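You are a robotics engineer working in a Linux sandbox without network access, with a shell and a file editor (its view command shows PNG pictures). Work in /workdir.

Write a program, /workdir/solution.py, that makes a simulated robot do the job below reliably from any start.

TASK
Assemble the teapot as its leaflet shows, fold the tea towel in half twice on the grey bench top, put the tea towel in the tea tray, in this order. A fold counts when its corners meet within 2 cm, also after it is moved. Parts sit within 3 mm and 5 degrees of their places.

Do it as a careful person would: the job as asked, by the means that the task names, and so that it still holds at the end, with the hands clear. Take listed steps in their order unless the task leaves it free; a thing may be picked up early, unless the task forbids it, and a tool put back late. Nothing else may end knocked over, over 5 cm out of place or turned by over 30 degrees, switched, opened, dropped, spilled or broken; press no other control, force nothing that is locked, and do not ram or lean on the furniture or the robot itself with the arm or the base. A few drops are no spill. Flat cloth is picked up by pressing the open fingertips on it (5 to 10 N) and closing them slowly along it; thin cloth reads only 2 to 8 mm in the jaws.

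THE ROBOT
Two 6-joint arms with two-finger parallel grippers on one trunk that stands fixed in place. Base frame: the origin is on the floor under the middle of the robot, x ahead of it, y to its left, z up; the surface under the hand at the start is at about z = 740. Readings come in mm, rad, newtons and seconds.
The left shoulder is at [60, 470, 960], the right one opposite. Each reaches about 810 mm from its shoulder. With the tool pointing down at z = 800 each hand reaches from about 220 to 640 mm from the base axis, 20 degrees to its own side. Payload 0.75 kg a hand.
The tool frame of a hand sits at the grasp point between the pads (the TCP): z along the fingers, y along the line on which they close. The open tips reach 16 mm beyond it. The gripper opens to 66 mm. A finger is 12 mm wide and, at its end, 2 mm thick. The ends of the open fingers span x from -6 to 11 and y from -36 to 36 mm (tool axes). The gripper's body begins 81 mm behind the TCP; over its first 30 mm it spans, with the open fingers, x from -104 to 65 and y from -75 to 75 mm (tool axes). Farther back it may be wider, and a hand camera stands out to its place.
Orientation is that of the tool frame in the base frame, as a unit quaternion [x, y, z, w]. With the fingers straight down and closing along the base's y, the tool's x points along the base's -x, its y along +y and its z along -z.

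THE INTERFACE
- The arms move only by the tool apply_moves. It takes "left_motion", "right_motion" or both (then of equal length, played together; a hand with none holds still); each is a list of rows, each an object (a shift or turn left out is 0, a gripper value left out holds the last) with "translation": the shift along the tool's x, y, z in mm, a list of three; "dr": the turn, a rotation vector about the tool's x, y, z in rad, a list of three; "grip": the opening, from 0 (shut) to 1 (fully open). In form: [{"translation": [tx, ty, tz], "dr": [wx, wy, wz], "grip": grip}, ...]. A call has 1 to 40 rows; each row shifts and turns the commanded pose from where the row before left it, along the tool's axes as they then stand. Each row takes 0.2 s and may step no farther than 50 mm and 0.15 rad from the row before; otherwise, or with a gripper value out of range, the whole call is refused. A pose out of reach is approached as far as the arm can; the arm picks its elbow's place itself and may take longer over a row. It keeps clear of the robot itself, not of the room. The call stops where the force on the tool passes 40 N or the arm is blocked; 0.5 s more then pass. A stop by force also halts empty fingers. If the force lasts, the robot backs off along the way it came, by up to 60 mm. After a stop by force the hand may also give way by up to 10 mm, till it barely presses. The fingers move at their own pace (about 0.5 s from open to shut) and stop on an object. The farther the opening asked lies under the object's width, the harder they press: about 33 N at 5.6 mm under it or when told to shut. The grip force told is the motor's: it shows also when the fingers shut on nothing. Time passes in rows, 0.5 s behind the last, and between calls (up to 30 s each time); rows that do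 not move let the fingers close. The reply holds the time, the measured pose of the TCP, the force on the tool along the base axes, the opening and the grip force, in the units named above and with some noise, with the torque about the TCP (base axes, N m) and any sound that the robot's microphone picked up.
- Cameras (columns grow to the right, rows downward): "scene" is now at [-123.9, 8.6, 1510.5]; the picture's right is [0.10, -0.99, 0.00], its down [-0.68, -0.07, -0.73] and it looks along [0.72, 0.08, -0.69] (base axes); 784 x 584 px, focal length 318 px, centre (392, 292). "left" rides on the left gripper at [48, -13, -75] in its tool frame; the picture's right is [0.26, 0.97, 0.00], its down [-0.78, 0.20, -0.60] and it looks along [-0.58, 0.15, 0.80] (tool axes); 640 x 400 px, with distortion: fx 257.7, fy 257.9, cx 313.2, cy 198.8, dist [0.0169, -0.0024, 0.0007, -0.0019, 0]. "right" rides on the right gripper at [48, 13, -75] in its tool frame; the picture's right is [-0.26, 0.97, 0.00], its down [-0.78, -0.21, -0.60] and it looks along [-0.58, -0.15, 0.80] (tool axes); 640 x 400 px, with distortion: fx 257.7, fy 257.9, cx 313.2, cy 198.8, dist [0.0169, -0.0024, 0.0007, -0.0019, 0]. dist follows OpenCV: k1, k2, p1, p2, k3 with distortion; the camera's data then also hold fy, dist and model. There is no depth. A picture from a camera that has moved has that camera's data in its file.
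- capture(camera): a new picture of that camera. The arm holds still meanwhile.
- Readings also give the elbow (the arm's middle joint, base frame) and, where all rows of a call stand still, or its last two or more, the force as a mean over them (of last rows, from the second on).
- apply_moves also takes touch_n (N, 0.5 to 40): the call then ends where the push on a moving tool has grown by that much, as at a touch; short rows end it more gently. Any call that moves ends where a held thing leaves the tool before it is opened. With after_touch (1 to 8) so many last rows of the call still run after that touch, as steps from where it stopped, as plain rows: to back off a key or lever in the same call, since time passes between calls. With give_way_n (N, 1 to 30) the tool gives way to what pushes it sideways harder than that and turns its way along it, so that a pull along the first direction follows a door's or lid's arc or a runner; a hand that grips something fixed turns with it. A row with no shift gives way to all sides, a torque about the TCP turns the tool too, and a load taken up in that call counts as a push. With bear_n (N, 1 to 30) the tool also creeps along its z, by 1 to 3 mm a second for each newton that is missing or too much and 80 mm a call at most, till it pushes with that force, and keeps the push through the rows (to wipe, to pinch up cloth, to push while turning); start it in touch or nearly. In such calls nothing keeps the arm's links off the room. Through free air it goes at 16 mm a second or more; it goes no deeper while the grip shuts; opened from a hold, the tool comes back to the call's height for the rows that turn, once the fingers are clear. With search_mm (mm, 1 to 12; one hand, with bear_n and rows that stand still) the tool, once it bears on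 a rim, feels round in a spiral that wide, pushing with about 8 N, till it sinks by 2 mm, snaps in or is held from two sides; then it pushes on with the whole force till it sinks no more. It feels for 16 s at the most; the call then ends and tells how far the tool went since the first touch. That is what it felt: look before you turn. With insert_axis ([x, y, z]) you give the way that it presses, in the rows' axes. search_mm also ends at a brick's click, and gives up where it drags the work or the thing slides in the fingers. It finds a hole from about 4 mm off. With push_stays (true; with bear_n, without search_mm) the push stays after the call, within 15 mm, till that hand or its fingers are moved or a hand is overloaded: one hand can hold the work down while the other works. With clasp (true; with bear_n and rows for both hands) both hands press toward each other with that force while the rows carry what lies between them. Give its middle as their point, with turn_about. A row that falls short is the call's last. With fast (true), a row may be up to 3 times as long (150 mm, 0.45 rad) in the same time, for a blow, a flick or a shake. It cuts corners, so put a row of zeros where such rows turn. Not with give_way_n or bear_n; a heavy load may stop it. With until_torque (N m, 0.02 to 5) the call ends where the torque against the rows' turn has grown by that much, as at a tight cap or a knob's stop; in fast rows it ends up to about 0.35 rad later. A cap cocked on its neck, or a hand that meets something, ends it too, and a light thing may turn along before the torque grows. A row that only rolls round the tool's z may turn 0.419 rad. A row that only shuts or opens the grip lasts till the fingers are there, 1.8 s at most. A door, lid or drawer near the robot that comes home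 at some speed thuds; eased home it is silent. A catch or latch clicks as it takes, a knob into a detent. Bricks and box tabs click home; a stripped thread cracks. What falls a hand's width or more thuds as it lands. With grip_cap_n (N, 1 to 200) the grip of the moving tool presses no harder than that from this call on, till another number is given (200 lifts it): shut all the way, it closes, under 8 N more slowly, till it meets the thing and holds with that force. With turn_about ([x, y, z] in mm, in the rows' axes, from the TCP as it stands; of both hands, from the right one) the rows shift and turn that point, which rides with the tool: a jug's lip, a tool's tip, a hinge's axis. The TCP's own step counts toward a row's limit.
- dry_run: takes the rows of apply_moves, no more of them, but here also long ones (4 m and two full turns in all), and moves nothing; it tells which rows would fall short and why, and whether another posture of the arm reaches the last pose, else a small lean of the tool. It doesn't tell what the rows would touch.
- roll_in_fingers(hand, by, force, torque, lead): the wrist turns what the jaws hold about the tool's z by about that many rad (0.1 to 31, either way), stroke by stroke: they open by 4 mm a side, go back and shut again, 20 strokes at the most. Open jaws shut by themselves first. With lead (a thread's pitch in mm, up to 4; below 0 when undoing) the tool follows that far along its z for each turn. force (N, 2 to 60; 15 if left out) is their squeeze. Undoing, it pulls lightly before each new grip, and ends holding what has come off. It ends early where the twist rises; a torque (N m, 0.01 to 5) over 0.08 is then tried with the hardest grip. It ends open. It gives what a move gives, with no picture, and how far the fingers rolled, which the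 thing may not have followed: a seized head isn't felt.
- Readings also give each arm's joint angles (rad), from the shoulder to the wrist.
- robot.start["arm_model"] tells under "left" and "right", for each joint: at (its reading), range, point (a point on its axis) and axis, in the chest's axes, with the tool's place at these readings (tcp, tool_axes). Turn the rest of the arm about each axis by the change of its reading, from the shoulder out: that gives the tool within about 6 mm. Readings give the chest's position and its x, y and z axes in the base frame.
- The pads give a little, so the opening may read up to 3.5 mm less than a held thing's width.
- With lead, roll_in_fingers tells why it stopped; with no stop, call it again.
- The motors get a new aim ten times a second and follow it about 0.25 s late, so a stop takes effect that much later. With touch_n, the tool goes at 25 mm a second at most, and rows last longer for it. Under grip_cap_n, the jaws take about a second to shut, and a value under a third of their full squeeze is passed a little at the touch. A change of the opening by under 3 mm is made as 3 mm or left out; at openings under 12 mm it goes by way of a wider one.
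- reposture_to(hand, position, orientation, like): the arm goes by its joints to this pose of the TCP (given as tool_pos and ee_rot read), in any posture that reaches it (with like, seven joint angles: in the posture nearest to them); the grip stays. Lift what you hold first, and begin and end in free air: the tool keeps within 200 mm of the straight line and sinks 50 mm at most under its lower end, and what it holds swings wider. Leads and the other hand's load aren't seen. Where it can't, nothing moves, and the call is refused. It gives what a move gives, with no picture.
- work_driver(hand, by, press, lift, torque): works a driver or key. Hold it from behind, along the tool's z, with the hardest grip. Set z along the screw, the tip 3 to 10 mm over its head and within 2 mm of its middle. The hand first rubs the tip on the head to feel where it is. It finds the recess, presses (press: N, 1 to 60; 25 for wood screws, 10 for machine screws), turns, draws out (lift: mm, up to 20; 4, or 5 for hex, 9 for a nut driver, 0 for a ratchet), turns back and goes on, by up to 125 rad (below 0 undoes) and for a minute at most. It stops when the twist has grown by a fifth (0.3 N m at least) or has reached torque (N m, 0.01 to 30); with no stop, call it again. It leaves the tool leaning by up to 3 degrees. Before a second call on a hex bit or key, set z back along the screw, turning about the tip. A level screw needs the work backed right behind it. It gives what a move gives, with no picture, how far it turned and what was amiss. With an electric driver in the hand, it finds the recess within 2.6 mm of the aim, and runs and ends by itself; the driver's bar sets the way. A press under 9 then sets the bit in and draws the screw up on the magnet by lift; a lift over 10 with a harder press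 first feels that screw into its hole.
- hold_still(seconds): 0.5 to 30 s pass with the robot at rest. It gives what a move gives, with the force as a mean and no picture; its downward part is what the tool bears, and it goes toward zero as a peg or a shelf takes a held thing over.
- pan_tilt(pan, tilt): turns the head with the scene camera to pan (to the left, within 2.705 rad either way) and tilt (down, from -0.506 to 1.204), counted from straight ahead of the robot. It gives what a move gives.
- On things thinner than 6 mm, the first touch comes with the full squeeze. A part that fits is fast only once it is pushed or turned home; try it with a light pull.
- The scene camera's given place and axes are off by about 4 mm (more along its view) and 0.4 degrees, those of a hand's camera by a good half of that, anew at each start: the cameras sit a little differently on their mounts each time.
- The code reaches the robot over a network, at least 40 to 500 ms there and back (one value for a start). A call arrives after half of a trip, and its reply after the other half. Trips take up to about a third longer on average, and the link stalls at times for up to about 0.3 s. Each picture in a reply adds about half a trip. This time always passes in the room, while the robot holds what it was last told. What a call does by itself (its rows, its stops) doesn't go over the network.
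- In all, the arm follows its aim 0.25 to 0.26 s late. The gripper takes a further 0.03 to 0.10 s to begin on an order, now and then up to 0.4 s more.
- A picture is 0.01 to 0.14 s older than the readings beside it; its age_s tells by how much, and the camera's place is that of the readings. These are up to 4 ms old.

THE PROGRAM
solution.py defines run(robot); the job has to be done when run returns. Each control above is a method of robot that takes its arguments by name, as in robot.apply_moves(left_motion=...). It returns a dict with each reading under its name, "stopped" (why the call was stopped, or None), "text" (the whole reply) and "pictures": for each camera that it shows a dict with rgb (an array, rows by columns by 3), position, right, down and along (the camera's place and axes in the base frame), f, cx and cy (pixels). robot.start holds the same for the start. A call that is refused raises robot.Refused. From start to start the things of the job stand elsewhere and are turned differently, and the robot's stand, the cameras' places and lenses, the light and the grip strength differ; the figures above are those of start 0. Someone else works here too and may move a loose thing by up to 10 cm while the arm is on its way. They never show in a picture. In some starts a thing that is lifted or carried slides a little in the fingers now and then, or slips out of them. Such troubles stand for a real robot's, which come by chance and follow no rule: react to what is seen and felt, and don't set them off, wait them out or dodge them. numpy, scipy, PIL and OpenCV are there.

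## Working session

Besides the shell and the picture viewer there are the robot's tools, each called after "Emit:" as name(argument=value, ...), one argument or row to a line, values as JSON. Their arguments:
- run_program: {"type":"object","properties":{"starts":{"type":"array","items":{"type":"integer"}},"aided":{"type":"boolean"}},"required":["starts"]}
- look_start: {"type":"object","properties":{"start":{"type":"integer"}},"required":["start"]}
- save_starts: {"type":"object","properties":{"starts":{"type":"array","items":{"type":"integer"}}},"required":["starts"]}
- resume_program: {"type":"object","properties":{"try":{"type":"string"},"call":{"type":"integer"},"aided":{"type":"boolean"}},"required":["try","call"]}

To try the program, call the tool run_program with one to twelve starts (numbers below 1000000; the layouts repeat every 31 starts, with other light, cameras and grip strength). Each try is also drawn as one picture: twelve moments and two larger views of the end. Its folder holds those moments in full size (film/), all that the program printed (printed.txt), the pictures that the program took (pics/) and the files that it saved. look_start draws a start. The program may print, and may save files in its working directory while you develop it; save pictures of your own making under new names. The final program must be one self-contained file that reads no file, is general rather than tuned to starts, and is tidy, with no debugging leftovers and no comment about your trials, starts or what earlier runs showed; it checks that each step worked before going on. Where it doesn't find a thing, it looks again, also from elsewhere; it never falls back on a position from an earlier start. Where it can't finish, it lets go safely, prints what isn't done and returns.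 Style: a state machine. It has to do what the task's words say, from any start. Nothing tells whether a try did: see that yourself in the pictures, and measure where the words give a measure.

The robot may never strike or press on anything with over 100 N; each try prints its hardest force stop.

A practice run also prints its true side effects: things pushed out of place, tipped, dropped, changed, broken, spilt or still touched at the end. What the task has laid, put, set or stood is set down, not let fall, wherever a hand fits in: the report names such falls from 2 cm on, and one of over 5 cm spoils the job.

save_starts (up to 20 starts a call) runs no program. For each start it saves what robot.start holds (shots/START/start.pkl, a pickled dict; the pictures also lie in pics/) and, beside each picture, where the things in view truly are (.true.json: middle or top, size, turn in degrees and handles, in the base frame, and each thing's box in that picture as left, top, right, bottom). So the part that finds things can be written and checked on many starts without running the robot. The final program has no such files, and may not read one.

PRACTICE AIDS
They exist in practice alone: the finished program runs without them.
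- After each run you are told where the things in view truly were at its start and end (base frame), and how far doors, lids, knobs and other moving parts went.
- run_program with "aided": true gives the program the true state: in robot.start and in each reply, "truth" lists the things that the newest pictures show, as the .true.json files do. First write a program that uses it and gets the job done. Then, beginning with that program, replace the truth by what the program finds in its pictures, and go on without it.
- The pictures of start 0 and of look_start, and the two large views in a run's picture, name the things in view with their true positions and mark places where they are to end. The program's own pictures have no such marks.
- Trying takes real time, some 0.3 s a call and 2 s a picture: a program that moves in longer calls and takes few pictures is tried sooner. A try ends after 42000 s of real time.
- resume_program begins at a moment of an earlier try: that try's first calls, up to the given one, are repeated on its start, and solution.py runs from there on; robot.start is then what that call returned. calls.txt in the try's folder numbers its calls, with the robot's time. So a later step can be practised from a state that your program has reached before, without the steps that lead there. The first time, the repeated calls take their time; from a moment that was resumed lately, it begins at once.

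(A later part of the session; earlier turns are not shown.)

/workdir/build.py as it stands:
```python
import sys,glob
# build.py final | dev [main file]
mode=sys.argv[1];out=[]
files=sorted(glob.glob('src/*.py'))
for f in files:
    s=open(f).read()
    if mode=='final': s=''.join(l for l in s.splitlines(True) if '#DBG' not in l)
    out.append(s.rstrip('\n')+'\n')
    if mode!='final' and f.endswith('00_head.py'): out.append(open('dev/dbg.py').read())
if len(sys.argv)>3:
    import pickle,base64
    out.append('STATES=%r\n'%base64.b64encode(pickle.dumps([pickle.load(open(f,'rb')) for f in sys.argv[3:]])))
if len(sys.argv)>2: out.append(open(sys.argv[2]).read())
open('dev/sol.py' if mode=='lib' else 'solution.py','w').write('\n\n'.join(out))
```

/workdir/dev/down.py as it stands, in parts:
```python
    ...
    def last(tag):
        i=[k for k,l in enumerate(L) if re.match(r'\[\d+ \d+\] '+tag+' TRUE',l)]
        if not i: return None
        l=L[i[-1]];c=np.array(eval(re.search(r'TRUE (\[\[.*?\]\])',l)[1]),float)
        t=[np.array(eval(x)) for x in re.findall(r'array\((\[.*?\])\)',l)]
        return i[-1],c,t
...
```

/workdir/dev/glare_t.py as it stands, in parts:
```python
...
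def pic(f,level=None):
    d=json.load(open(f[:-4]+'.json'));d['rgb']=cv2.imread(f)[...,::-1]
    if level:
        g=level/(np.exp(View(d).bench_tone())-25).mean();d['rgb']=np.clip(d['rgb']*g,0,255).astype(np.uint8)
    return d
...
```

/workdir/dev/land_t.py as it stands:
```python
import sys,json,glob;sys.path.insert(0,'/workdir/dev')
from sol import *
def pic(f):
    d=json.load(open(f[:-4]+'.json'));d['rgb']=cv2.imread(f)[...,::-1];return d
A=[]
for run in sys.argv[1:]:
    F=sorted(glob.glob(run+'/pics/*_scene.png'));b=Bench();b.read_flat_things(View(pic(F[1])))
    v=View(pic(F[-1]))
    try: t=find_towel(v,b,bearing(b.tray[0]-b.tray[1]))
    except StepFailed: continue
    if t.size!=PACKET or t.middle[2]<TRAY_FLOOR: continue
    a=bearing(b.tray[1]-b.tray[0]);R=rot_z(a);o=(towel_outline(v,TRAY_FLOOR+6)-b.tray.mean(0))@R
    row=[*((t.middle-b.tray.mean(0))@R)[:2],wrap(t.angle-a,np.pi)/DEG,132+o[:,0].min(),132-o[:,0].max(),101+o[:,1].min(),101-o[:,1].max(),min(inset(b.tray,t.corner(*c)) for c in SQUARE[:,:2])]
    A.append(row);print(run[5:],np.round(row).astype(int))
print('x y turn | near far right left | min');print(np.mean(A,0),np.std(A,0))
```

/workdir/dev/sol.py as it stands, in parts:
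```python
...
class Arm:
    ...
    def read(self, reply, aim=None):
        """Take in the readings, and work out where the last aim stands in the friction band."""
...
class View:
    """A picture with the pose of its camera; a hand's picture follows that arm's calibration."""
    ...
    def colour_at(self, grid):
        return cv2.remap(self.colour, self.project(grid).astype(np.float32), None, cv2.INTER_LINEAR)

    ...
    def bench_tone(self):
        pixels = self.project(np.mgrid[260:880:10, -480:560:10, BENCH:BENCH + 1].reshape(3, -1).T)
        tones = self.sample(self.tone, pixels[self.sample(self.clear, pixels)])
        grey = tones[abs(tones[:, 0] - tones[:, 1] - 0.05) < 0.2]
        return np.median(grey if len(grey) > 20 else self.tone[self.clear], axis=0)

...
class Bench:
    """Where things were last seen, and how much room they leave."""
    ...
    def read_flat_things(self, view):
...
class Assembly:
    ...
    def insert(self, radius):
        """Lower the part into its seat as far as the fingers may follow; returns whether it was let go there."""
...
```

Emit:
run_program(
  starts=[1084,1085,1086,1087,1088,1089,1090,1091,1092,1093,1094,1095],
)

```text
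start 1084: the program ran to its end; ended at 1093 s after 456 calls; force stops 0; side effects: none; picture: runs/128_start1084/film.png
truly, at the start (base frame, mm): teapot warmer base middle [454.0, 319.0, 746.0], turned -95.0 degrees; candle dish middle [654.0, -127.0, 746.0], turned -89.0 degrees; tealight middle [581.0, -126.0, 748.0], turned -35.0 degrees; warmer ring middle [670.0, 485.0, 762.0], turned -165.0 degrees; enamel teapot middle [272.0, 334.0, 786.0], turned -100.0 degrees; tea strainer middle [598.0, 353.0, 773.0], turned -72.0 degrees; teapot lid middle [711.0, -458.0, 756.0], turned -179.0 degrees; tea towel middle [360.0, 8.0, 741.0], its own corners [[218.0, -201.0, 741.0], [499.0, -194.0, 741.0], [496.0, 208.0, 741.0], [214.0, 201.0, 744.0]], 100% lying open; grey bench top top [550.0, 0.0, 740.0], turned -90.0 degrees; tray top [389.0, -402.0, 746.0], turned -87.0 degrees; tea tray middle [389.0, -402.0, 749.0], turned -87.0 degrees
truly, at the end (base frame, mm): teapot warmer base middle [454.0, 319.0, 746.0], turned -95.0 degrees; warmer ring middle [453.0, 318.0, 768.0], turned 144.0 degrees; enamel teapot middle [454.0, 319.0, 831.0], turned 180.0 degrees; tea strainer middle [454.0, 319.0, 855.0], turned 25.0 degrees; teapot lid middle [455.0, 319.0, 897.0], turned -28.0 degrees; tea towel middle [380.0, -406.0, 750.0], its own corners [[279.0, -339.0, 748.0], [285.0, -338.0, 747.0], [293.0, -343.0, 752.0], [279.0, -342.0, 750.0]], 27% lying open; grey bench top top [550.0, 0.0, 740.0], turned -90.0 degrees; tray top [389.0, -402.0, 746.0], turned -87.0 degrees; tea tray middle [389.0, -402.0, 749.0], turned -87.0 degrees
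go_to_part: the lid is not where it was
All done.

start 1085: the program ran to its end; ended at 1021 s after 418 calls; force stops 0; side effects: none; picture: runs/128_start1085/film.png
truly, at the start (base frame, mm): teapot warmer base middle [519.0, 439.0, 746.0], turned -9.0 degrees; candle dish middle [668.0, -109.0, 746.0], turned -111.0 degrees; tealight middle [694.0, -316.0, 748.0], turned 129.0 degrees; warmer ring middle [609.0, 590.0, 762.0], turned -161.0 degrees; enamel teapot middle [327.0, 484.0, 786.0], turned -103.0 degrees; tea strainer middle [490.0, 689.0, 773.0], turned -99.0 degrees; teapot lid middle [632.0, 94.0, 756.0], turned 110.0 degrees; tea towel middle [435.0, 151.0, 741.0], its own corners [[286.0, -54.0, 742.0], [568.0, -56.0, 741.0], [577.0, 347.0, 741.0], [295.0, 349.0, 744.0]], 100% lying open; grey bench top top [600.0, 150.0, 740.0], turned -90.0 degrees; tray top [435.0, -213.0, 746.0], turned -91.0 degrees
truly, at the end (base frame, mm): teapot warmer base middle [519.0, 439.0, 746.0], turned -9.0 degrees; warmer ring middle [518.0, 439.0, 768.0], turned -174.0 degrees; enamel teapot middle [519.0, 440.0, 831.0], turned 180.0 degrees; tea strainer middle [519.0, 440.0, 855.0], turned -130.0 degrees; teapot lid middle [519.0, 441.0, 897.0], turned 141.0 degrees; tea towel middle [437.0, -209.0, 750.0], its own corners [[351.0, -128.0, 749.0], [356.0, -128.0, 747.0], [353.0, -134.0, 752.0], [353.0, -129.0, 750.0]], 27% lying open; grey bench top top [600.0, 150.0, 740.0], turned -90.0 degrees; tray top [435.0, -213.0, 746.0], turned -91.0 degrees
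All done.

start 1086: the program ran to its end; ended at 1014 s after 460 calls; force stops 0; side effects: none; picture: runs/128_start1086/film.png
truly, at the start (base frame, mm): teapot warmer base middle [440.0, 484.0, 746.0], turned 91.0 degrees; candle dish middle [704.0, -196.0, 746.0], turned 91.0 degrees; tealight middle [575.0, -112.0, 748.0], turned -114.0 degrees; warmer ring middle [598.0, 688.0, 762.0], turned -119.0 degrees; enamel teapot middle [276.0, 475.0, 786.0], turned -88.0 degrees; tea strainer middle [570.0, 430.0, 773.0], turned 113.0 degrees; teapot lid middle [651.0, -344.0, 756.0], turned 175.0 degrees; tea towel middle [385.0, 151.0, 741.0], its own corners [[236.0, -54.0, 742.0], [518.0, -56.0, 741.0], [527.0, 347.0, 741.0], [245.0, 349.0, 744.0]], 100% lying open; grey bench top top [550.0, 150.0, 740.0], turned -90.0 degrees; tray top [362.0, -237.0, 746.0], turned -95.0 degrees; tea tray middle [362.0, -237.0, 749.0], turned -95.0 degrees; teapot leaflet middle [736.0, 253.0, 873.0], turned -89.0 degrees
truly, at the end (base frame, mm): teapot warmer base middle [440.0, 484.0, 746.0], turned 91.0 degrees; warmer ring middle [440.0, 485.0, 768.0], turned -153.0 degrees; enamel teapot middle [440.0, 485.0, 831.0], turned 180.0 degrees; tea strainer middle [440.0, 485.0, 855.0], turned 0.0 degrees; teapot lid middle [440.0, 484.0, 897.0], turned -67.0 degrees; tea towel middle [364.0, -230.0, 750.0], its own corners [[282.0, -142.0, 749.0], [286.0, -143.0, 747.0], [291.0, -146.0, 752.0], [289.0, -143.0, 750.0]], 27% lying open; grey bench top top [550.0, 150.0, 740.0], turned -90.0 degrees; tray top [362.0, -237.0, 746.0], turned -95.0 degrees
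All done.

start 1087: the program ran to its end; ended at 1016 s after 455 calls; force stops 0; side effects: none; picture: runs/128_start1087/film.png
truly, at the start (base frame, mm): teapot warmer base middle [484.0, 341.0, 746.0], turned -87.0 degrees; candle dish middle [630.0, 104.0, 746.0], turned -5.0 degrees; tealight middle [766.0, -421.0, 748.0], turned 40.0 degrees; warmer ring middle [597.0, 519.0, 762.0], turned -150.0 degrees; enamel teapot middle [317.0, 376.0, 786.0], turned -82.0 degrees; tea strainer middle [444.0, 470.0, 773.0], turned -109.0 degrees; teapot lid middle [704.0, -249.0, 756.0], turned 31.0 degrees; tea towel middle [386.0, 44.0, 741.0], its own corners [[237.0, -160.0, 741.0], [518.0, -163.0, 741.0], [528.0, 239.0, 741.0], [247.0, 242.0, 744.0]], 100% lying open; grey bench top top [600.0, 50.0, 740.0], turned -90.0 degrees; tray top [397.0, -298.0, 746.0], turned -93.0 degrees
truly, at the end (base frame, mm): teapot warmer base middle [484.0, 341.0, 746.0], turned -87.0 degrees; warmer ring middle [485.0, 341.0, 768.0], turned -172.0 degrees; enamel teapot middle [485.0, 340.0, 831.0], turned 180.0 degrees; tea strainer middle [485.0, 340.0, 855.0], turned -81.0 degrees; teapot lid middle [485.0, 341.0, 897.0], turned 118.0 degrees; tea towel middle [403.0, -305.0, 750.0], its own corners [[312.0, -224.0, 749.0], [318.0, -224.0, 747.0], [321.0, -230.0, 752.0], [318.0, -225.0, 750.0]], 27% lying open; grey bench top top [600.0, 50.0, 740.0], turned -90.0 degrees; tray top [397.0, -298.0, 746.0], turned -93.0 degrees
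All done.

start 1088: the program ran to its end; ended at 1122 s after 500 calls; force stops 0; side effects: none; picture: runs/128_start1088/film.png
truly, at the start (base frame, mm): teapot warmer base middle [469.0, 262.0, 746.0], turned -93.0 degrees; candle dish middle [584.0, -47.0, 746.0], turned 97.0 degrees; tealight middle [566.0, -428.0, 748.0], turned -140.0 degrees; warmer ring middle [552.0, 451.0, 762.0], turned 77.0 degrees; enamel teapot middle [294.0, 294.0, 786.0], turned -110.0 degrees; tea strainer middle [593.0, 237.0, 773.0], turned 23.0 degrees; teapot lid middle [448.0, -572.0, 756.0], turned 2.0 degrees; tea towel middle [402.0, -69.0, 741.0], its own corners [[241.0, -263.0, 741.0], [521.0, -284.0, 741.0], [556.0, 117.0, 741.0], [276.0, 137.0, 743.0]], 100% lying open; grey bench top top [550.0, -50.0, 740.0], turned -90.0 degrees; tray top [339.0, -379.0, 746.0], turned -92.0 degrees; tea tray middle [339.0, -379.0, 749.0], turned -92.0 degrees
truly, at the end (base frame, mm): teapot warmer base middle [469.0, 262.0, 746.0], turned -93.0 degrees; warmer ring middle [469.0, 262.0, 768.0], turned 52.0 degrees; enamel teapot middle [469.0, 263.0, 831.0], turned -179.0 degrees; tea strainer middle [469.0, 262.0, 855.0], turned 20.0 degrees; teapot lid middle [469.0, 262.0, 897.0], turned 116.0 degrees; tea towel middle [346.0, -372.0, 750.0], its own corners [[267.0, -283.0, 748.0], [275.0, -283.0, 747.0], [272.0, -286.0, 752.0], [269.0, -283.0, 750.0]], 27% lying open; grey bench top top [550.0, -50.0, 740.0], turned -90.0 degrees; tray top [339.0, -379.0, 746.0], turned -92.0 degrees; notched panel middle [460.0, 975.0, 865.0], turned -90.0 degrees; tea tray middle [339.0, -379.0, 749.0], turned -92.0 degrees; bulb holder middle [260.0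, 990.0, 752.0], turned -90.0 degrees
seat_part: stopped in row 6 (left hand): the held thing left the tool; the commanded pose is now the measured one
All done.

start 1089: the program ran to its end; ended at 1041 s after 433 calls; force stops 0; side effects: none; picture: runs/128_start1089/film.png
truly, at the start (base frame, mm): teapot warmer base middle [432.0, 190.0, 746.0], turned -89.0 degrees; candle dish middle [567.0, -164.0, 746.0], turned 29.0 degrees; tealight middle [715.0, -225.0, 748.0], turned 146.0 degrees; warmer ring middle [574.0, 328.0, 762.0], turned -117.0 degrees; enamel teapot middle [272.0, 297.0, 786.0], turned -99.0 degrees; tea strainer middle [425.0, 456.0, 773.0], turned 54.0 degrees; teapot lid middle [606.0, -516.0, 756.0], turned 13.0 degrees; tea towel middle [353.0, -102.0, 741.0], its own corners [[182.0, -288.0, 741.0], [462.0, -322.0, 741.0], [516.0, 77.0, 741.0], [237.0, 110.0, 744.0]], 100% lying open; grey bench top top [550.0, -100.0, 740.0], turned -90.0 degrees; tray top [334.0, -459.0, 746.0], turned -93.0 degrees; tea tray middle [334.0, -459.0, 749.0], turned -93.0 degrees
truly, at the end (base frame, mm): teapot warmer base middle [432.0, 190.0, 746.0], turned -89.0 degrees; warmer ring middle [430.0, 190.0, 768.0], turned -138.0 degrees; enamel teapot middle [430.0, 191.0, 831.0], turned -179.0 degrees; tea strainer middle [430.0, 191.0, 855.0], turned 20.0 degrees; teapot lid middle [431.0, 192.0, 897.0], turned 86.0 degrees; tea towel middle [338.0, -450.0, 750.0], its own corners [[263.0, -362.0, 748.0], [269.0, -362.0, 747.0], [261.0, -367.0, 751.0], [258.0, -364.0, 749.0]], 28% lying open; grey bench top top [550.0, -100.0, 740.0], turned -90.0 degrees; tray top [334.0, -459.0, 746.0], turned -93.0 degrees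; tea tray middle [334.0, -459.0, 749.0], turned -93.0 degrees; notched panel middle [460.0, 925.0, 865.0], turned -90.0 degrees
seat_part: stopped in row 6 (left hand): the held thing left the tool; the commanded pose is now the measured one
hand_over: stopped in row 30 (right hand): the held thing left the tool; the commanded pose is now the measured one
All done.

start 1090: the program ran to its end; ended at 1076 s after 457 calls; force stops 0; side effects: none; picture: runs/128_start1090/film.png
truly, at the start (base frame, mm): teapot warmer base middle [507.0, 274.0, 746.0], turned -96.0 degrees; candle dish middle [695.0, -496.0, 746.0], turned 96.0 degrees; tealight middle [613.0, -166.0, 748.0], turned 168.0 degrees; warmer ring middle [595.0, 458.0, 762.0], turned -136.0 degrees; enamel teapot middle [345.0, 362.0, 786.0], turned -90.0 degrees; tea strainer middle [468.0, 505.0, 773.0], turned -9.0 degrees; teapot lid middle [573.0, -337.0, 756.0], turned -87.0 degrees; tea towel middle [407.0, -5.0, 741.0], its own corners [[271.0, -213.0, 753.0], [550.0, -204.0, 741.0], [538.0, 197.0, 741.0], [257.0, 185.0, 743.0]], 100% lying open; grey bench top top [600.0, 0.0, 740.0], turned -90.0 degrees; tray top [373.0, -316.0, 746.0], turned -91.0 degrees; tea tray middle [373.0, -316.0, 749.0], turned -91.0 degrees; teapot leaflet middle [761.0, 112.0, 873.0], turned -87.0 degrees
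truly, at the end (base frame, mm): teapot warmer base middle [507.0, 274.0, 746.0], turned -96.0 degrees; warmer ring middle [507.0, 274.0, 768.0], turned -156.0 degrees; enamel teapot middle [507.0, 274.0, 831.0], turned 180.0 degrees; tea strainer middle [508.0, 274.0, 855.0], turned -37.0 degrees; teapot lid middle [508.0, 274.0, 897.0], turned -14.0 degrees; tea towel middle [377.0, -309.0, 750.0], its own corners [[297.0, -224.0, 749.0], [299.0, -226.0, 747.0], [300.0, -224.0, 752.0], [297.0, -222.0, 750.0]], 27% lying open; grey bench top top [600.0, 0.0, 740.0], turned -90.0 degrees; tray top [373.0, -316.0, 746.0], turned -91.0 degrees
All done.

start 1091: the program ran to its end; ended at 1028 s after 471 calls; force stops 0; side effects: none; picture: runs/128_start1091/film.png
truly, at the start (base frame, mm): teapot warmer base middle [426.0, 329.0, 746.0], turned -95.0 degrees; candle dish middle [567.0, 147.0, 746.0], turned -4.0 degrees; tealight middle [711.0, -345.0, 748.0], turned -1.0 degrees; warmer ring middle [479.0, 557.0, 762.0], turned 120.0 degrees; enamel teapot middle [267.0, 407.0, 786.0], turned -97.0 degrees; tea strainer middle [553.0, 311.0, 773.0], turned 21.0 degrees; teapot lid middle [692.0, -156.0, 756.0], turned 58.0 degrees; tea towel middle [364.0, 69.0, 741.0], its own corners [[209.0, -131.0, 741.0], [490.0, -142.0, 741.0], [512.0, 260.0, 741.0], [231.0, 271.0, 744.0]], 100% lying open; grey bench top top [550.0, 50.0, 740.0], turned -90.0 degrees; tray top [354.0, -297.0, 746.0], turned -93.0 degrees
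truly, at the end (base frame, mm): teapot warmer base middle [426.0, 329.0, 746.0], turned -95.0 degrees; warmer ring middle [426.0, 328.0, 768.0], turned 83.0 degrees; enamel teapot middle [426.0, 329.0, 831.0], turned 180.0 degrees; tea strainer middle [426.0, 329.0, 855.0], turned 18.0 degrees; teapot lid middle [426.0, 329.0, 897.0], turned 118.0 degrees; tea towel middle [359.0, -290.0, 750.0], its own corners [[274.0, -205.0, 749.0], [281.0, -205.0, 747.0], [281.0, -210.0, 752.0], [280.0, -205.0, 750.0]], 27% lying open; grey bench top top [550.0, 50.0, 740.0], turned -90.0 degrees; tray top [354.0, -297.0, 746.0], turned -93.0 degrees
pick_part: the tealight is not in the fingers
All done.

start 1092: the program ran to its end; ended at 1038 s after 458 calls; force stops 0; side effects: none; picture: runs/128_start1092/film.png
truly, at the start (base frame, mm): teapot warmer base middle [484.0, 335.0, 746.0], turned -95.0 degrees; candle dish middle [445.0, -450.0, 746.0], turned -110.0 degrees; tealight middle [609.0, -202.0, 748.0], turned -35.0 degrees; warmer ring middle [635.0, 481.0, 762.0], turned 51.0 degrees; enamel teapot middle [305.0, 406.0, 786.0], turned -93.0 degrees; tea strainer middle [662.0, 213.0, 773.0], turned -148.0 degrees; teapot lid middle [753.0, -336.0, 756.0], turned -45.0 degrees; tea towel middle [455.0, 48.0, 741.0], its own corners [[335.0, -174.0, 741.0], [614.0, -139.0, 741.0], [569.0, 261.0, 741.0], [291.0, 226.0, 744.0]], 100% lying open; grey bench top top [600.0, 50.0, 740.0], turned -90.0 degrees; tray top [382.0, -279.0, 746.0], turned -81.0 degrees; tea tray middle [382.0, -279.0, 749.0], turned -81.0 degrees
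truly, at the end (base frame, mm): teapot warmer base middle [484.0, 335.0, 746.0], turned -95.0 degrees; warmer ring middle [483.0, 335.0, 768.0], turned 36.0 degrees; enamel teapot middle [484.0, 336.0, 831.0], turned 180.0 degrees; tea strainer middle [483.0, 336.0, 855.0], turned -141.0 degrees; teapot lid middle [483.0, 337.0, 897.0], turned 33.0 degrees; tea towel middle [383.0, -273.0, 750.0], its own corners [[285.0, -206.0, 749.0], [289.0, -206.0, 747.0], [288.0, -211.0, 752.0], [284.0, -208.0, 750.0]], 27% lying open; grey bench top top [600.0, 50.0, 740.0], turned -90.0 degrees; tray top [382.0, -279.0, 746.0], turned -81.0 degrees
All done.

start 1093: the program ran to its end; ended at 1039 s after 463 calls; force stops 0; side effects: none; picture: runs/128_start1093/film.png
truly, at the start (base frame, mm): teapot warmer base middle [431.0, 325.0, 746.0], turned -92.0 degrees; candle dish middle [668.0, -172.0, 746.0], turned 175.0 degrees; tealight middle [679.0, -254.0, 748.0], turned 100.0 degrees; warmer ring middle [532.0, 453.0, 762.0], turned 90.0 degrees; enamel teapot middle [277.0, 340.0, 786.0], turned -82.0 degrees; tea strainer middle [586.0, 260.0, 773.0], turned 126.0 degrees; teapot lid middle [600.0, -397.0, 756.0], turned -158.0 degrees; tea towel middle [342.0, -10.0, 741.0], its own corners [[184.0, -207.0, 741.0], [465.0, -223.0, 741.0], [493.0, 179.0, 741.0], [212.0, 194.0, 744.0]], 100% lying open; grey bench top top [550.0, 0.0, 740.0], turned -90.0 degrees; tray top [371.0, -353.0, 746.0], turned -88.0 degrees; tea tray middle [371.0, -353.0, 749.0], turned -88.0 degrees
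truly, at the end (base frame, mm): teapot warmer base middle [431.0, 325.0, 746.0], turned -92.0 degrees; warmer ring middle [431.0, 325.0, 768.0], turned 71.0 degrees; enamel teapot middle [432.0, 325.0, 831.0], turned 180.0 degrees; tea strainer middle [431.0, 326.0, 855.0], turned 141.0 degrees; teapot lid middle [430.0, 326.0, 897.0], turned -64.0 degrees; tea towel middle [371.0, -351.0, 750.0], its own corners [[284.0, -270.0, 749.0], [287.0, -271.0, 747.0], [289.0, -274.0, 752.0], [286.0, -271.0, 750.0]], 27% lying open; grey bench top top [550.0, 0.0, 740.0], turned -90.0 degrees; tray top [371.0, -353.0, 746.0], turned -88.0 degrees
All done.

start 1094: the program ran to its end; ended at 40 s after 25 calls; force stops 0; side effects: none; picture: runs/128_start1094/film.png
truly, at the start (base frame, mm): teapot warmer base middle [526.0, 275.0, 746.0], turned -172.0 degrees; candle dish middle [643.0, -465.0, 746.0], turned -85.0 degrees; tealight middle [607.0, -210.0, 748.0], turned 31.0 degrees; warmer ring middle [685.0, 412.0, 762.0], turned 33.0 degrees; enamel teapot middle [358.0, 295.0, 786.0], turned -101.0 degrees; tea strainer middle [504.0, 442.0, 773.0], turned -16.0 degrees; teapot lid middle [631.0, -320.0, 756.0], turned 115.0 degrees; tea towel middle [413.0, -59.0, 741.0], its own corners [[260.0, -260.0, 741.0], [541.0, -269.0, 741.0], [559.0, 133.0, 741.0], [278.0, 142.0, 744.0]], 100% lying open; grey bench top top [600.0, -50.0, 740.0], turned -90.0 degrees; tray top [384.0, -427.0, 746.0], turned -96.0 degrees; tea tray middle [384.0, -427.0, 749.0], turned -96.0 degrees
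truly, at the end (base frame, mm): teapot warmer base middle [526.0, 275.0, 746.0], turned -172.0 degrees; candle dish middle [643.0, -465.0, 746.0], turned -85.0 degrees; tealight middle [607.0, -210.0, 748.0], turned 31.0 degrees; warmer ring middle [685.0, 412.0, 762.0], turned 33.0 degrees; enamel teapot middle [358.0, 295.0, 786.0], turned -101.0 degrees; tea strainer middle [504.0, 442.0, 773.0], turned -16.0 degrees; teapot lid middle [631.0, -320.0, 756.0], turned 115.0 degrees; tea towel middle [413.0, -59.0, 741.0], its own corners [[260.0, -260.0, 741.0], [541.0, -269.0, 741.0], [559.0, 133.0, 741.0], [278.0, 142.0, 744.0]], 100% lying open; grey bench top top [600.0, -50.0, 740.0], turned -90.0 degrees; tray top [384.0, -427.0, 746.0], turned -96.0 degrees; tea tray middle [384.0, -427.0, 749.0], turned -96.0 degrees
survey: the tea towel, the tea tray or the leaflet is not to be seen
survey: the tea towel, the tea tray or the leaflet is not to be seen
survey: the tea towel, the tea tray or the leaflet is not to be seen
survey: the tea towel, the tea tray or the leaflet is not to be seen
survey: the tea towel, the tea tray or the leaflet is not to be seen
survey: the tea towel, the tea tray or the leaflet is not to be seen
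survey: the tea towel, the tea tray or the leaflet is not to be seen
survey: the tea towel, the tea tray or the leaflet is not to be seen
Not done: assemble the teapot; fold the tea towel; fold it again; put it in the tea tray

start 1095: the program ran to its end; ended at 1218 s after 496 calls; force stops 0; side effects: none; picture: runs/128_start1095/film.png
truly, at the start (base frame, mm): teapot warmer base middle [452.0, 294.0, 746.0], turned -59.0 degrees; candle dish middle [612.0, -87.0, 746.0], turned -159.0 degrees; tealight middle [538.0, -407.0, 748.0], turned 102.0 degrees; warmer ring middle [435.0, 462.0, 762.0], turned 16.0 degrees; enamel teapot middle [288.0, 416.0, 786.0], turned -89.0 degrees; tea strainer middle [619.0, 282.0, 773.0], turned -158.0 degrees; teapot lid middle [548.0, -303.0, 756.0], turned 25.0 degrees; tea towel middle [367.0, 10.0, 741.0], its own corners [[225.0, -199.0, 741.0], [506.0, -192.0, 741.0], [503.0, 210.0, 741.0], [221.0, 203.0, 744.0]], 100% lying open; grey bench top top [550.0, 0.0, 740.0], turned -90.0 degrees; tray top [322.0, -326.0, 746.0], turned -90.0 degrees; tea tray middle [322.0, -326.0, 749.0], turned -90.0 degrees
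truly, at the end (base frame, mm): teapot warmer base middle [452.0, 294.0, 746.0], turned -59.0 degrees; warmer ring middle [452.0, 294.0, 768.0], turned -11.0 degrees; enamel teapot middle [453.0, 294.0, 831.0], turned 176.0 degrees; tea strainer middle [453.0, 294.0, 855.0], turned -169.0 degrees; teapot lid middle [454.0, 295.0, 897.0], turned 109.0 degrees; tea towel middle [327.0, -317.0, 750.0], its own corners [[244.0, -232.0, 748.0], [249.0, -232.0, 747.0], [248.0, -236.0, 752.0], [246.0, -233.0, 750.0]], 27% lying open; grey bench top top [550.0, 0.0, 740.0], turned -90.0 degrees; tray top [322.0, -326.0, 746.0], turned -90.0 degrees
All done.
```

```bash
cd /workdir && python build.py lib && cat > /tmp/f.py <<'E'
import sys;a=sys.argv[1:];sys.argv=['','[]'];sys.path.insert(0,'/workdir/dev')
from glare_t import *
sol.dbg=print
for r in a:
    F=sorted(glob.glob(f'runs/{r}/pics/*_scene.png'));v=View(pic(F[1]));print(r,np.exp(v.bench_tone())-25);b=Bench();b.read_flat_things(v)
    for n,p in(('towel',[413,-59,741]),('tray',[384,-427,746])):
        g=np.mgrid[-50:50:5,-50:50:5,0:1][...,0].transpose(1,2,0)+np.array(p,float);print(n,list(np.round(v.colour_at(g).mean((0,1)).astype(float),2)))
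E
python /tmp/f.py 128_start1094 114_start1063
```

```text
128_start1094 [254.7 254.6 254.4]
towel [ 241.  -670.5  742. ] -178.7 0.070226196561292
tray [ 383.5 -430.5  754. ] 84.55000000000001 0.4849110596790732
leaflet [778.3 296.8 872.5] 94.55 0.27086437
towel [np.float64(-0.1), np.float64(0.07), np.float64(0.16)]
tray [np.float64(-0.12), np.float64(0.0), np.float64(0.35)]
114_start1063 [136.4 131.4 116.9]
towel [413.5 -67.5 742. ] 87.7 0.5006524474375094
tray [ 382. -438.  754.] 83.65 0.6090049053025187
leaflet [751.5  82.4 872.5] 89.94999999999999 1.7868309
towel [np.float64(-0.22), np.float64(0.77), np.float64(0.08)]
tray [np.float64(-0.33), np.float64(0.33), np.float64(0.31)]
```

View /workdir/runs/128_start1094/pics/005_scene.png

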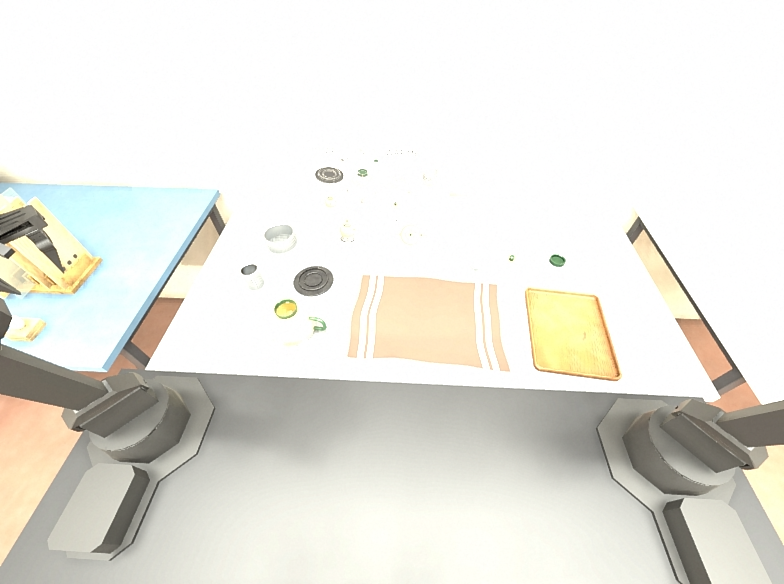

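```bash
cd /workdir && python dev/mont.py /tmp/m.png 3 0.55 0 runs/128_start1094/pics/000_scene.png runs/128_start1094/pics/000_left.png runs/128_start1094/pics/000_right.png; python dev/land_t.py runs/128_* 2>&1 | tail -14; grep -h "SEATED" runs/107_start1052/log.txt | cut -c1-250; ls -d runs/*/log.txt | wc -l; cat src/40_calib.py
```

```text
128_start1084 [-6 -9 -3 14 27 17 29 19]
128_start1085 [ 7  1 -7 23 11 23 17 19]
128_start1086 [ 6  6 -7 24 15 25 12 16]
128_start1087 [ 13 -11  -5  34  14  12  31  13]
128_start1088 [ 11   4 -12  24   2  15   7  10]
128_start1089 [ 10   4 -11  22   4  18   8  12]
128_start1090 [  9   4 -11  24   5  17  10  11]
128_start1091 [ 11   3 -11  27   7  19   9  12]
128_start1092 [ 7  1 -8 23 11 18 14 19]
128_start1093 [  8  -2 -12  21   7  12  13  13]
128_start1095 [  9   5 -11  25   5  18   9  11]
x y turn | near far right left | min
[ 7.8  0.6 -8.9 23.9  9.7 17.6 14.3 14.1] [4.8 5.3 2.9 4.6 6.7 3.8 7.7 3.4]
[116 248] SEATED candle dish 0.85 [ 0.5 -1.5  0.1] 0.08 TRUE [494.0, 288.0, 753.0] z [746.0, 759.0] tilt 0 yaw 169.0 TRUE [494.0, 287.0, 746.0] z [740.0, 753.0] tilt 0 yaw -112.0
[169 353] SEATED tealight 0.98 [0.4 0.7 0.1] 0.01 TRUE [494.0, 287.0, 758.0] z [750.0, 766.0] tilt 0 yaw -22.0 TRUE [494.0, 288.0, 752.0] z [746.0, 759.0] tilt 0 yaw 169.0
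[195 400] SEATED warmer ring 0.68 [-1.1  0.8 -0.2] 0.01 TRUE [493.0, 288.0, 768.0] z [746.0, 791.0] tilt 0 yaw 69.0 TRUE [494.0, 287.0, 746.0] z [740.0, 753.0] tilt 0 yaw -112.0
[225 453] SEATED teapot 0.85 [-0.  -0.1 -0.2] 0.08 TRUE [493.0, 287.0, 831.0] z [785.0, 877.0] tilt 0 yaw 1.0 TRUE [493.0, 288.0, 768.0] z [746.0, 791.0] tilt 0 yaw 69.0
[255 508] SEATED strainer 0.64 [-0.8 -0.1  0. ] 0.02 TRUE [493.0, 287.0, 855.0] z [822.0, 889.0] tilt 0 yaw -16.0 TRUE [493.0, 287.0, 831.0] z [785.0, 877.0] tilt 0 yaw 1.0
[305 611] SEATED lid 0.80 [-0.8 -0.9  0.1] 0.01 TRUE [493.0, 286.0, 897.0] z [881.0, 913.0] tilt 0 yaw -63.0 TRUE [493.0, 287.0, 855.0] z [822.0, 889.0] tilt 0 yaw -16.0
266
# ---------------------------------------------------------------- calibration

# The readings are truest with the tool pointing down at this place, counted from the shoulder.
MID_RANGE, MID_RANGE_ERROR = np.array([450.0, 0.0, -160.0]), np.array([1.0, 0.0, 0.3])
ARM_SPREAD = np.array([2.5 * DEG] * 6 + [5.0] * 3 + [0.5 * DEG] * 2)
SCENE_SPREAD = np.array([4.0] * 3 + [0.4 * DEG] * 3)


class Calibration:
    """The errors of both arms and of the scene camera, fitted to sightings of the parts and touches of the bench."""

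    def __init__(self, arms, scene, found):
        self.arms, self.scene, self.found = arms, scene, found
        self.sightings, self.touches = [], []
        self.feet = {s.part: s.foot for s in found}
        self.values = np.concatenate([np.zeros(29), *(s.foot[:2] for s in found)])

    def apply(self, values):
        self.values = values
        for arm, error in zip(self.arms, values[:22].reshape(2, 11) * ARM_SPREAD):
            arm.offset, arm.shoulder, arm.stand = error[:6], arm.given_shoulder + error[6:9], rot([*error[9:], 0])
        self.scene.correct(values[22:28] * SCENE_SPREAD)
        self.feet = {part: at_height(spot, BENCH) for part, spot in zip(self.feet, values[29:].reshape(-1, 2))}
        for view in {s.view for s in self.sightings}:
            view.follow_arm()

    def adjust(self):
        sightings = self.found + self.sightings
        seen = np.array([(s.foot + s.axes[:, 2] * s.part.height / 2 - s.eye) @ s.camera_axes for s in sightings])
        rays, ranges = unit(seen), length(seen)
        across = 0.5 + 0.0015 * ranges
        along = 1.5 + 0.002 * ranges ** 2 / [s.part.radius for s in sightings]

        def errors(values):
            self.apply(values)
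            middles = [arm.forward(arm.angles(MID_RANGE, TOOL_DOWN) + arm.offset)[0] - arm.given_shoulder
                       for arm in self.arms]
            gaps = [tips_of(arm.forward(joints + arm.offset))[2] - z for arm, joints, z in self.touches]
            misses = [(self.feet[s.part] + UP * s.part.height / 2 - s.view.eye) @ s.view.axes for s in sightings]
            misses -= seen * (1 + values[28] / 100)
            depth = (misses * rays).sum(1)
            misses = misses / across[:, None] + rays * (depth / along - depth / across)[:, None]
            misses /= (1 + (misses ** 2).sum(1, keepdims=True) / 4) ** 0.3
            return np.concatenate([values[:29], (middles - MID_RANGE - MID_RANGE_ERROR).ravel() / 0.8,
                                   2 * np.arcsinh(np.array(gaps) / 0.6), misses.ravel()])

        self.apply(least_squares(errors, self.values, max_nfev=12).x)

    def sight(self, view, reach, tip):
        view.follow_arm()
        poses = {part: (foot, UPRIGHT) for part, foot in self.feet.items()}
        near = [Sighting(view, part, pose, poses).search(reach) for part, pose in poses.items()
                if length(pose[0] - view.eye) < 650]
        fitted = [s.refine(30, tip) for s in near if s.merit > 0.25 and s.share > 0.7]
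        return [s for s in fitted if s.merit > GOOD_MATCH]

    def add_views(self, views):
        for view in views:
            known = sum(s.view.arm is view.arm for s in self.sightings)
            self.sightings += self.sight(view, 45 if known < 6 else 20, 2 * DEG)
            self.adjust()
        self.sightings = [s for view in views for s in self.sight(view, 10, 0.3 * DEG)]
        self.adjust()
        if any(sum(s.view.arm is arm for s in self.sightings) < 5 for arm in self.arms):
            raise StepFailed("a hand's camera saw too few parts to calibrate its arm")
```

View /tmp/m.png

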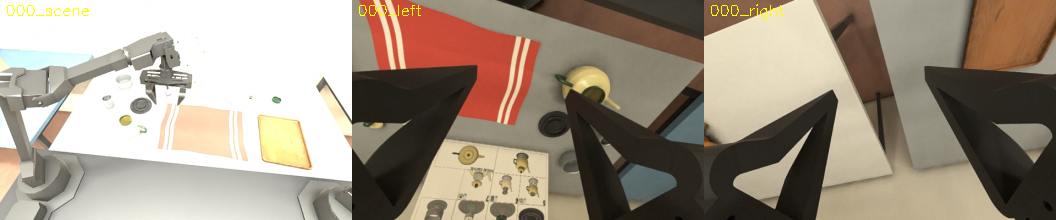

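```bash
cd /workdir && sed -n '/STATE next_part/,$p' runs/107_start1052/log.txt | grep -n "seen\|stack\|hold \|lowered\|circled\|mouth\|SEATED" | sed -n '12,42p' | cut -c1-190; grep -h "handle" runs/107_start1052/log.txt | cut -c1-200; cat src/60_grasp.py | sed -n 1,60p
```

```text
34:[172 358] seen warmer ring 0.74 [548.8 497.7 739.8] 0.08 -99.30 TRUE [549.0, 498.0, 762.0] z [740.0, 785.0] tilt 0 yaw 95.0
37:[179 369] hold warmer ring 3.50 0.30 [546.4 497.8 748.9] 0.74 [0.3 1.  0.4] TRUE [546.0, 498.0, 772.0] z [749.0, 795.0] tilt 0 yaw 95.0
40:[181 374] hold warmer ring 3.50 0.41 [467.4 297.8 805.1] 0.60 [ 0.1 -0.   0.2] TRUE [466.0, 298.0, 828.0] z [805.0, 851.0] tilt 1 yaw 69.0
41:[181 374] stack? 0.67 0.70 [-0.4  1.3  0. ]
43:[183 377] hold warmer ring 3.50 0.47 [491.4 289.4 773.7] 0.34 [0.1 0.1 0. ] TRUE [491.0, 289.0, 797.0] z [774.0, 819.0] tilt 0 yaw 69.0
44:[189 388] lowered [ 0.7 -0.1  2.7] 0 [ 1.3  0.2 -0.7]
45:[190 393] circled [-0.8 -0.1 -0.1] [ 1.3  0.1 -1.5]
48:[195 400] seen warmer ring 0.68 [493.1 288.2 745.8] 0.01 127.07 TRUE [493.0, 288.0, 768.0] z [746.0, 791.0] tilt 0 yaw 69.0
49:[195 400] SEATED warmer ring 0.68 [-1.1  0.8 -0.2] 0.01 TRUE [493.0, 288.0, 768.0] z [746.0, 791.0] tilt 0 yaw 69.0 TRUE [494.0, 287.0, 746.0] z [740.0, 753.0] tilt 0 yaw -112.0
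54:[198 405] seen teapot 0.84 [269.6 342.  740. ] 0.11 -70.39 TRUE [268.0, 342.0, 786.0] z [740.0, 832.0] tilt 0 yaw 77.0
57:[209 422] hold teapot 57.60 0.78 [267.8 344.6 752.8] 0.45 [ 0.1  0.3 -0. ] TRUE [267.0, 344.0, 799.0] z [753.0, 845.0] tilt 0 yaw 77.0
60:[211 428] hold teapot 57.60 0.75 [495.9 435.5 813.7] 0.26 [-0.1  0.  -0.1] TRUE [494.0, 436.0, 860.0] z [813.0, 907.0] tilt 0 yaw 1.0
61:[211 428] stack? 0.63 1.00 [ 0.   1.7 -0. ]
63:[213 431] hold teapot 57.60 0.79 [491.2 288.3 807.6] 0.51 [0.1 0.  0. ] TRUE [490.0, 288.0, 854.0] z [807.0, 900.0] tilt 0 yaw 1.0
64:[219 441] lowered [1.  0.1 2.2] 0 [ 0.6 -0.5  0.4]
65:[220 447] circled [ 0.2 -0.5 -0.3] [ 3.9 -1.6  0.7]
68:[225 453] seen teapot 0.85 [494.  287.5 784.8] 0.08 -82.86 TRUE [493.0, 287.0, 831.0] z [785.0, 877.0] tilt 0 yaw 1.0
69:[225 453] SEATED teapot 0.85 [-0.  -0.1 -0.2] 0.08 TRUE [493.0, 287.0, 831.0] z [785.0, 877.0] tilt 0 yaw 1.0 TRUE [493.0, 288.0, 768.0] z [746.0, 791.0] tilt 0 yaw 69.0
74:[228 460] seen strainer 0.52 [413.6 457.3 740.1] 0.02 40.35 TRUE [413.0, 457.0, 773.0] z [740.0, 807.0] tilt 0 yaw 2.0
77:[236 472] hold strainer 57.00 0.43 [412.6 457.5 752.5] 0.22 [-0.8  0.1 -0.1] TRUE [412.0, 458.0, 786.0] z [752.0, 820.0] tilt 0 yaw 2.0
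80:[238 477] hold strainer 57.00 0.60 [465.9 299.  925.9] 0.33 [0.1 0.1 0. ] TRUE [465.0, 299.0, 959.0] z [925.0, 993.0] tilt 0 yaw -19.0
81:[238 477] stack? 0.91 0.97 [-0.8  0.3 -0. ]
83:[240 480] hold strainer 57.00 0.60 [494.4 287.1 898. ] 0.38 [ 0.2 -0.  -0.1] TRUE [494.0, 287.0, 932.0] z [898.0, 965.0] tilt 0 yaw -19.0
84:[246 491] lowered [0.  0.6 2.1] 48 [ 1.2 -1.4  1. ]
85:[247 496] circled [-0.4  1.6 -1.3] [ 5.  -2.7 -0.4]
87:[248 496] hold strainer 57.00 0.62 [493.1 289.7 868.8] 0.31 [-0.3  0.1 -0.1] TRUE [493.0, 290.0, 902.0] z [868.0, 936.0] tilt 1 yaw -19.0
90:[255 508] seen strainer 0.64 [493.3 287.3 822. ] 0.02 -125.99 TRUE [493.0, 287.0, 855.0] z [822.0, 889.0] tilt 0 yaw -16.0
91:[255 508] SEATED strainer 0.64 [-0.8 -0.1  0. ] 0.02 TRUE [493.0, 287.0, 855.0] z [822.0, 889.0] tilt 0 yaw -16.0 TRUE [493.0, 287.0, 831.0] z [785.0, 877.0] tilt 0 yaw 1.0
96:[259 520] seen lid 0.86 [ 755.3 -281.7  740.1] 0.08 -176.85 TRUE [755.0, -283.0, 756.0] z [740.0, 772.0] tilt 0 yaw 162.0
100:[271 540] hold lid 16.60 0.52 [ 754.6 -282.5  745.2] 0.88 [-2.5 -0.3  1.6] TRUE [753.0, -284.0, 763.0] z [746.0, 780.0] tilt 1 yaw 163.0
103:[273 548] hold lid 16.60 0.70 [286.9  -0.1 760.4] 0.35 [-0.3  0.6 -0.1] TRUE [288.0, -3.0, 779.0] z [762.0, 795.0] tilt 0 yaw -103.0
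[94 207] handle -284.00 [('warmer base', array([492.6, 286.9])), ('candle dish', array([578.2, -10.6])), ('tealight', array([ 564.2, -513.3])), ('warmer ring', array([548.8, 497.5])), ('teapot', array
# ---------------------------------------------------------------- holding the parts

# tips: height of the fingertips' lower corners on the part; aside: their distance from its axis;
# width: what they close on; gap: their opening beforehand; squeeze: their force in N;
# seat: height of its foot in the finished teapot; depth: how far it sinks in there; socket: the part that takes it.
Fit = namedtuple("Fit", "tips aside width gap squeeze seat depth socket")
FITS = {DISH: Fit(2.0, 0, 48.0, 64, 25, 6.0, 5, BASE),
        TEALIGHT: Fit(4.0, 0, 38.0, 54, 20, 10.0, 9, DISH),
        RING: Fit(27.0, 47.3, 3.4, 26, 25, 6.0, 7, BASE),
        TEAPOT: Fit(81.0, 0, 57.8, 66, 200, 45.0, 6, RING),
        STRAINER: Fit(53.0, 0, 58.0, 66, 20, 82.0, 55, TEAPOT),
        LID: Fit(16.0, 0, 17.4, 40, 20, 141.0, 8, STRAINER)}
LEANS = np.array([*range(0, 51, 5), 53, 56, 59, 62]) * DEG


def grasp_pose(arm, part, foot, axes):
    fit = FITS[part]
    return tips_at(foot + (fit.tips + 6 * abs(axes[2, 0])) * UP + arm.sign * fit.aside * axes[:, 1], axes)


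def collar_grasp(pose, axes):
    """The hand's pose with its jaws round the collar of the strainer, whichever way that lies."""
    return tips_at(pose[0] + 61 * pose[1][:, 2] + 9 * axes[:, 2], axes)


def on_edge(spot, axes):
    """The pose of the tilted strainer with the edge of its foot on a spot."""
    return spot + STRAINER.section[1, 0] * length(axes[:2, 2]) * UP, axes


def vantage(pose):
    """The pose from which the hand's camera sees well what the hand would hold at the given pose."""
    point, axes = pose
    return point + at_height(-45 * axes[:, 2], 50) + 20 * unit(at_height(axes[:, 0], 0)), axes


def hold_cost(arm, part, pose, obstacles):
    """How awkward it is to hold a part in this pose; infinite if it will not do."""
    poses = pose, vantage(pose), raised(pose, FITS[part].depth + 20)
    body, fingers = (pose[0][2] - BENCH + (boxes * pose[1][2]).min(1).sum(1).min()
                     for boxes in (BODY_BOXES, hand_boxes(FITS[part].gap)))
    if body < 5 or fingers < -2 or not all(arm.reaches(each, margin=0.5) for each in poses):
        return np.inf
    gap = min(room(arm, each, FITS[part].gap, obstacles) for each in poses[:2])
    return 3 * max(20 - gap, 0) + 60 * (not all(map(arm.reaches, poses))) if gap > 4 else np.inf


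def best_hold(arm, part, foot, lean, obstacles, headings=None, favourite=None):
    """The cost of the handiest hold on an upright part at a place, and its tool axes."""
    straight = bearing(foot - arm.shoulder) if favourite is None else favourite
    best = np.inf, None
    for heading in straight + np.arange(-135, 136, 15) * DEG if headings is None else headings:
        pose = grasp_pose(arm, part, foot, tool_axes(heading, lean))
        cost = (abs(lean) + 0.2 * abs(wrap(heading - straight))) / DEG + hold_cost(arm, part, pose, obstacles)
        if cost < best[0]:
            best = cost, pose[1]
    return best
```

```bash
cd /workdir && cat > dev/axis_t.py <<'E'
import re,glob,numpy as np
np.set_printoptions(precision=2,suppress=True,linewidth=200)
num=lambda s:np.array([float(x) for x in re.findall(r'-?\d+\.?\d*',s)])
D={p:[] for p in('candle dish','tealight','warmer ring','teapot','strainer','lid')}
for f in sorted(glob.glob('runs/*/log.txt')):
    if int(f[5:8])<63: continue
    L=open(f).read().split('\n');last={};base=tb=None;moved=False;R={}
    for l in L:
        m=re.match(r'\[\d+ \d+\] seen (.+?) \d\.\d\d (\[.*?\])',l)
        if m: last[m[1]]=num(m[2])
        m=re.match(r'\[\d+ \d+\] stack\? \S+ \S+ (\[.*?\])',l)
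        if m and base is not None and np.linalg.norm(num(m[1]))>3.5: moved=True
        m=re.match(r'\[\d+ \d+\] SEATED (.+?) \d\.\d\d (\[.*?\]) (\S+) TRUE (\[.*?\]).*TRUE (\[.*?\])',l)
        if m and float(m[3])<2.5:
            if m[1]=='warmer ring': base,tb=last[m[1]]-num(m[2]),num(m[5])
            if base is not None and not moved: R[m[1]]=(f[5:-8],(last[m[1]]-base)[:2],(num(m[4])-tb)[:2],num(m[2])[:2],(num(m[4])-num(m[5]))[:2])
    for p,r in R.items():
        if np.linalg.norm(r[2])<8: D[p].append(r)
for p,R in D.items():
    if not R: continue
    b,t,s,k=[np.array([r[i] for r in R]) for i in(1,2,3,4)];n=np.linalg.norm
    print(p,len(R),'true',t.mean(0),t.std(0),np.sort(n(t,axis=1))[-6:],'\n   belief',b.mean(0),b.std(0),np.sort(n(b,axis=1))[-6:],'err',(b-t).mean(0),(b-t).std(0),'vs seat',s.mean(0),s.std(0),'true vs socket',k.std(0))
for r in D['lid']:
    if max(np.linalg.norm(r[1]),np.linalg.norm(r[2]))>2.4: print(r[0],*[f'{x[1]}{x[2]}' for p in list(D)[2:] for x in D[p] if x[0]==r[0]])
E
python dev/axis_t.py
```

```text
warmer ring 92 true [-0.2   0.07] [1.03 0.73] [2.   2.   2.   2.   2.24 6.4 ] 
   belief [ 0.05 -0.18] [1.03 0.76] [1.7  2.12 2.47 2.66 3.59 5.05] err [ 0.24 -0.24] [0.75 0.65] vs seat [ 0.05 -0.18] [1.03 0.76] true vs socket [1.03 0.73]
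teapot 91 true [-0.55  0.25] [0.9  0.83] [2.24 2.24 2.24 2.24 2.83 2.83] 
   belief [0.11 0.15] [0.86 0.86] [2.33 2.34 2.5  2.59 2.76 3.49] err [ 0.66 -0.1 ] [0.73 0.71] vs seat [0.06 0.18] [0.68 0.66] true vs socket [0.75 0.76]
strainer 87 true [-0.32  0.43] [0.99 0.78] [2.24 2.24 2.24 2.24 2.24 3.16] 
   belief [-0.14 -0.03] [0.86 0.75] [2.13 2.27 2.33 2.4  2.42 3.45] err [ 0.19 -0.45] [0.85 0.7 ] vs seat [-0.07 -0.1 ] [0.67 0.5 ] true vs socket [0.58 0.53]
lid 85 true [-0.05  0.53] [1.05 0.89] [2.24 2.24 2.24 2.83 3.   3.16] 
   belief [0.01 0.07] [0.93 0.83] [2.19 2.21 2.35 2.5  2.63 2.97] err [ 0.06 -0.46] [0.82 0.64] vs seat [0.24 0.12] [0.74 0.68] true vs socket [0.68 0.59]
076_start236 [ 0.2 -0.4][0. 0.] [-0.3 -0.9][-1. -1.] [-0.8 -0.9][-1.  0.] [-2.1 -2.1][-2. -1.]
078_start299 [-0.1 -1. ][-1. -1.] [-1.1  0.6][-2.  1.] [-2.4  0.1][-3.  1.] [-2.3  0.5][-3.  1.]
078_start301 [ 0.7 -2. ][-1.  0.] [ 2.  -1.9][0. 0.] [ 1.  -1.6][-1.  1.] [-1.  -0.7][-2.  2.]
079_start321 [-1.6  0.1][-1.  0.] [-1.2  2. ][-2.  2.] [-0.4  2.3][0. 2.] [-0.4  2.6][0. 3.]
105_start1041 [-1.5 -0.1][-1.  0.] [-1.1  2. ][-1.  2.] [-3.   1.7][0. 1.] [-2.   1.5][-1.  2.]
```

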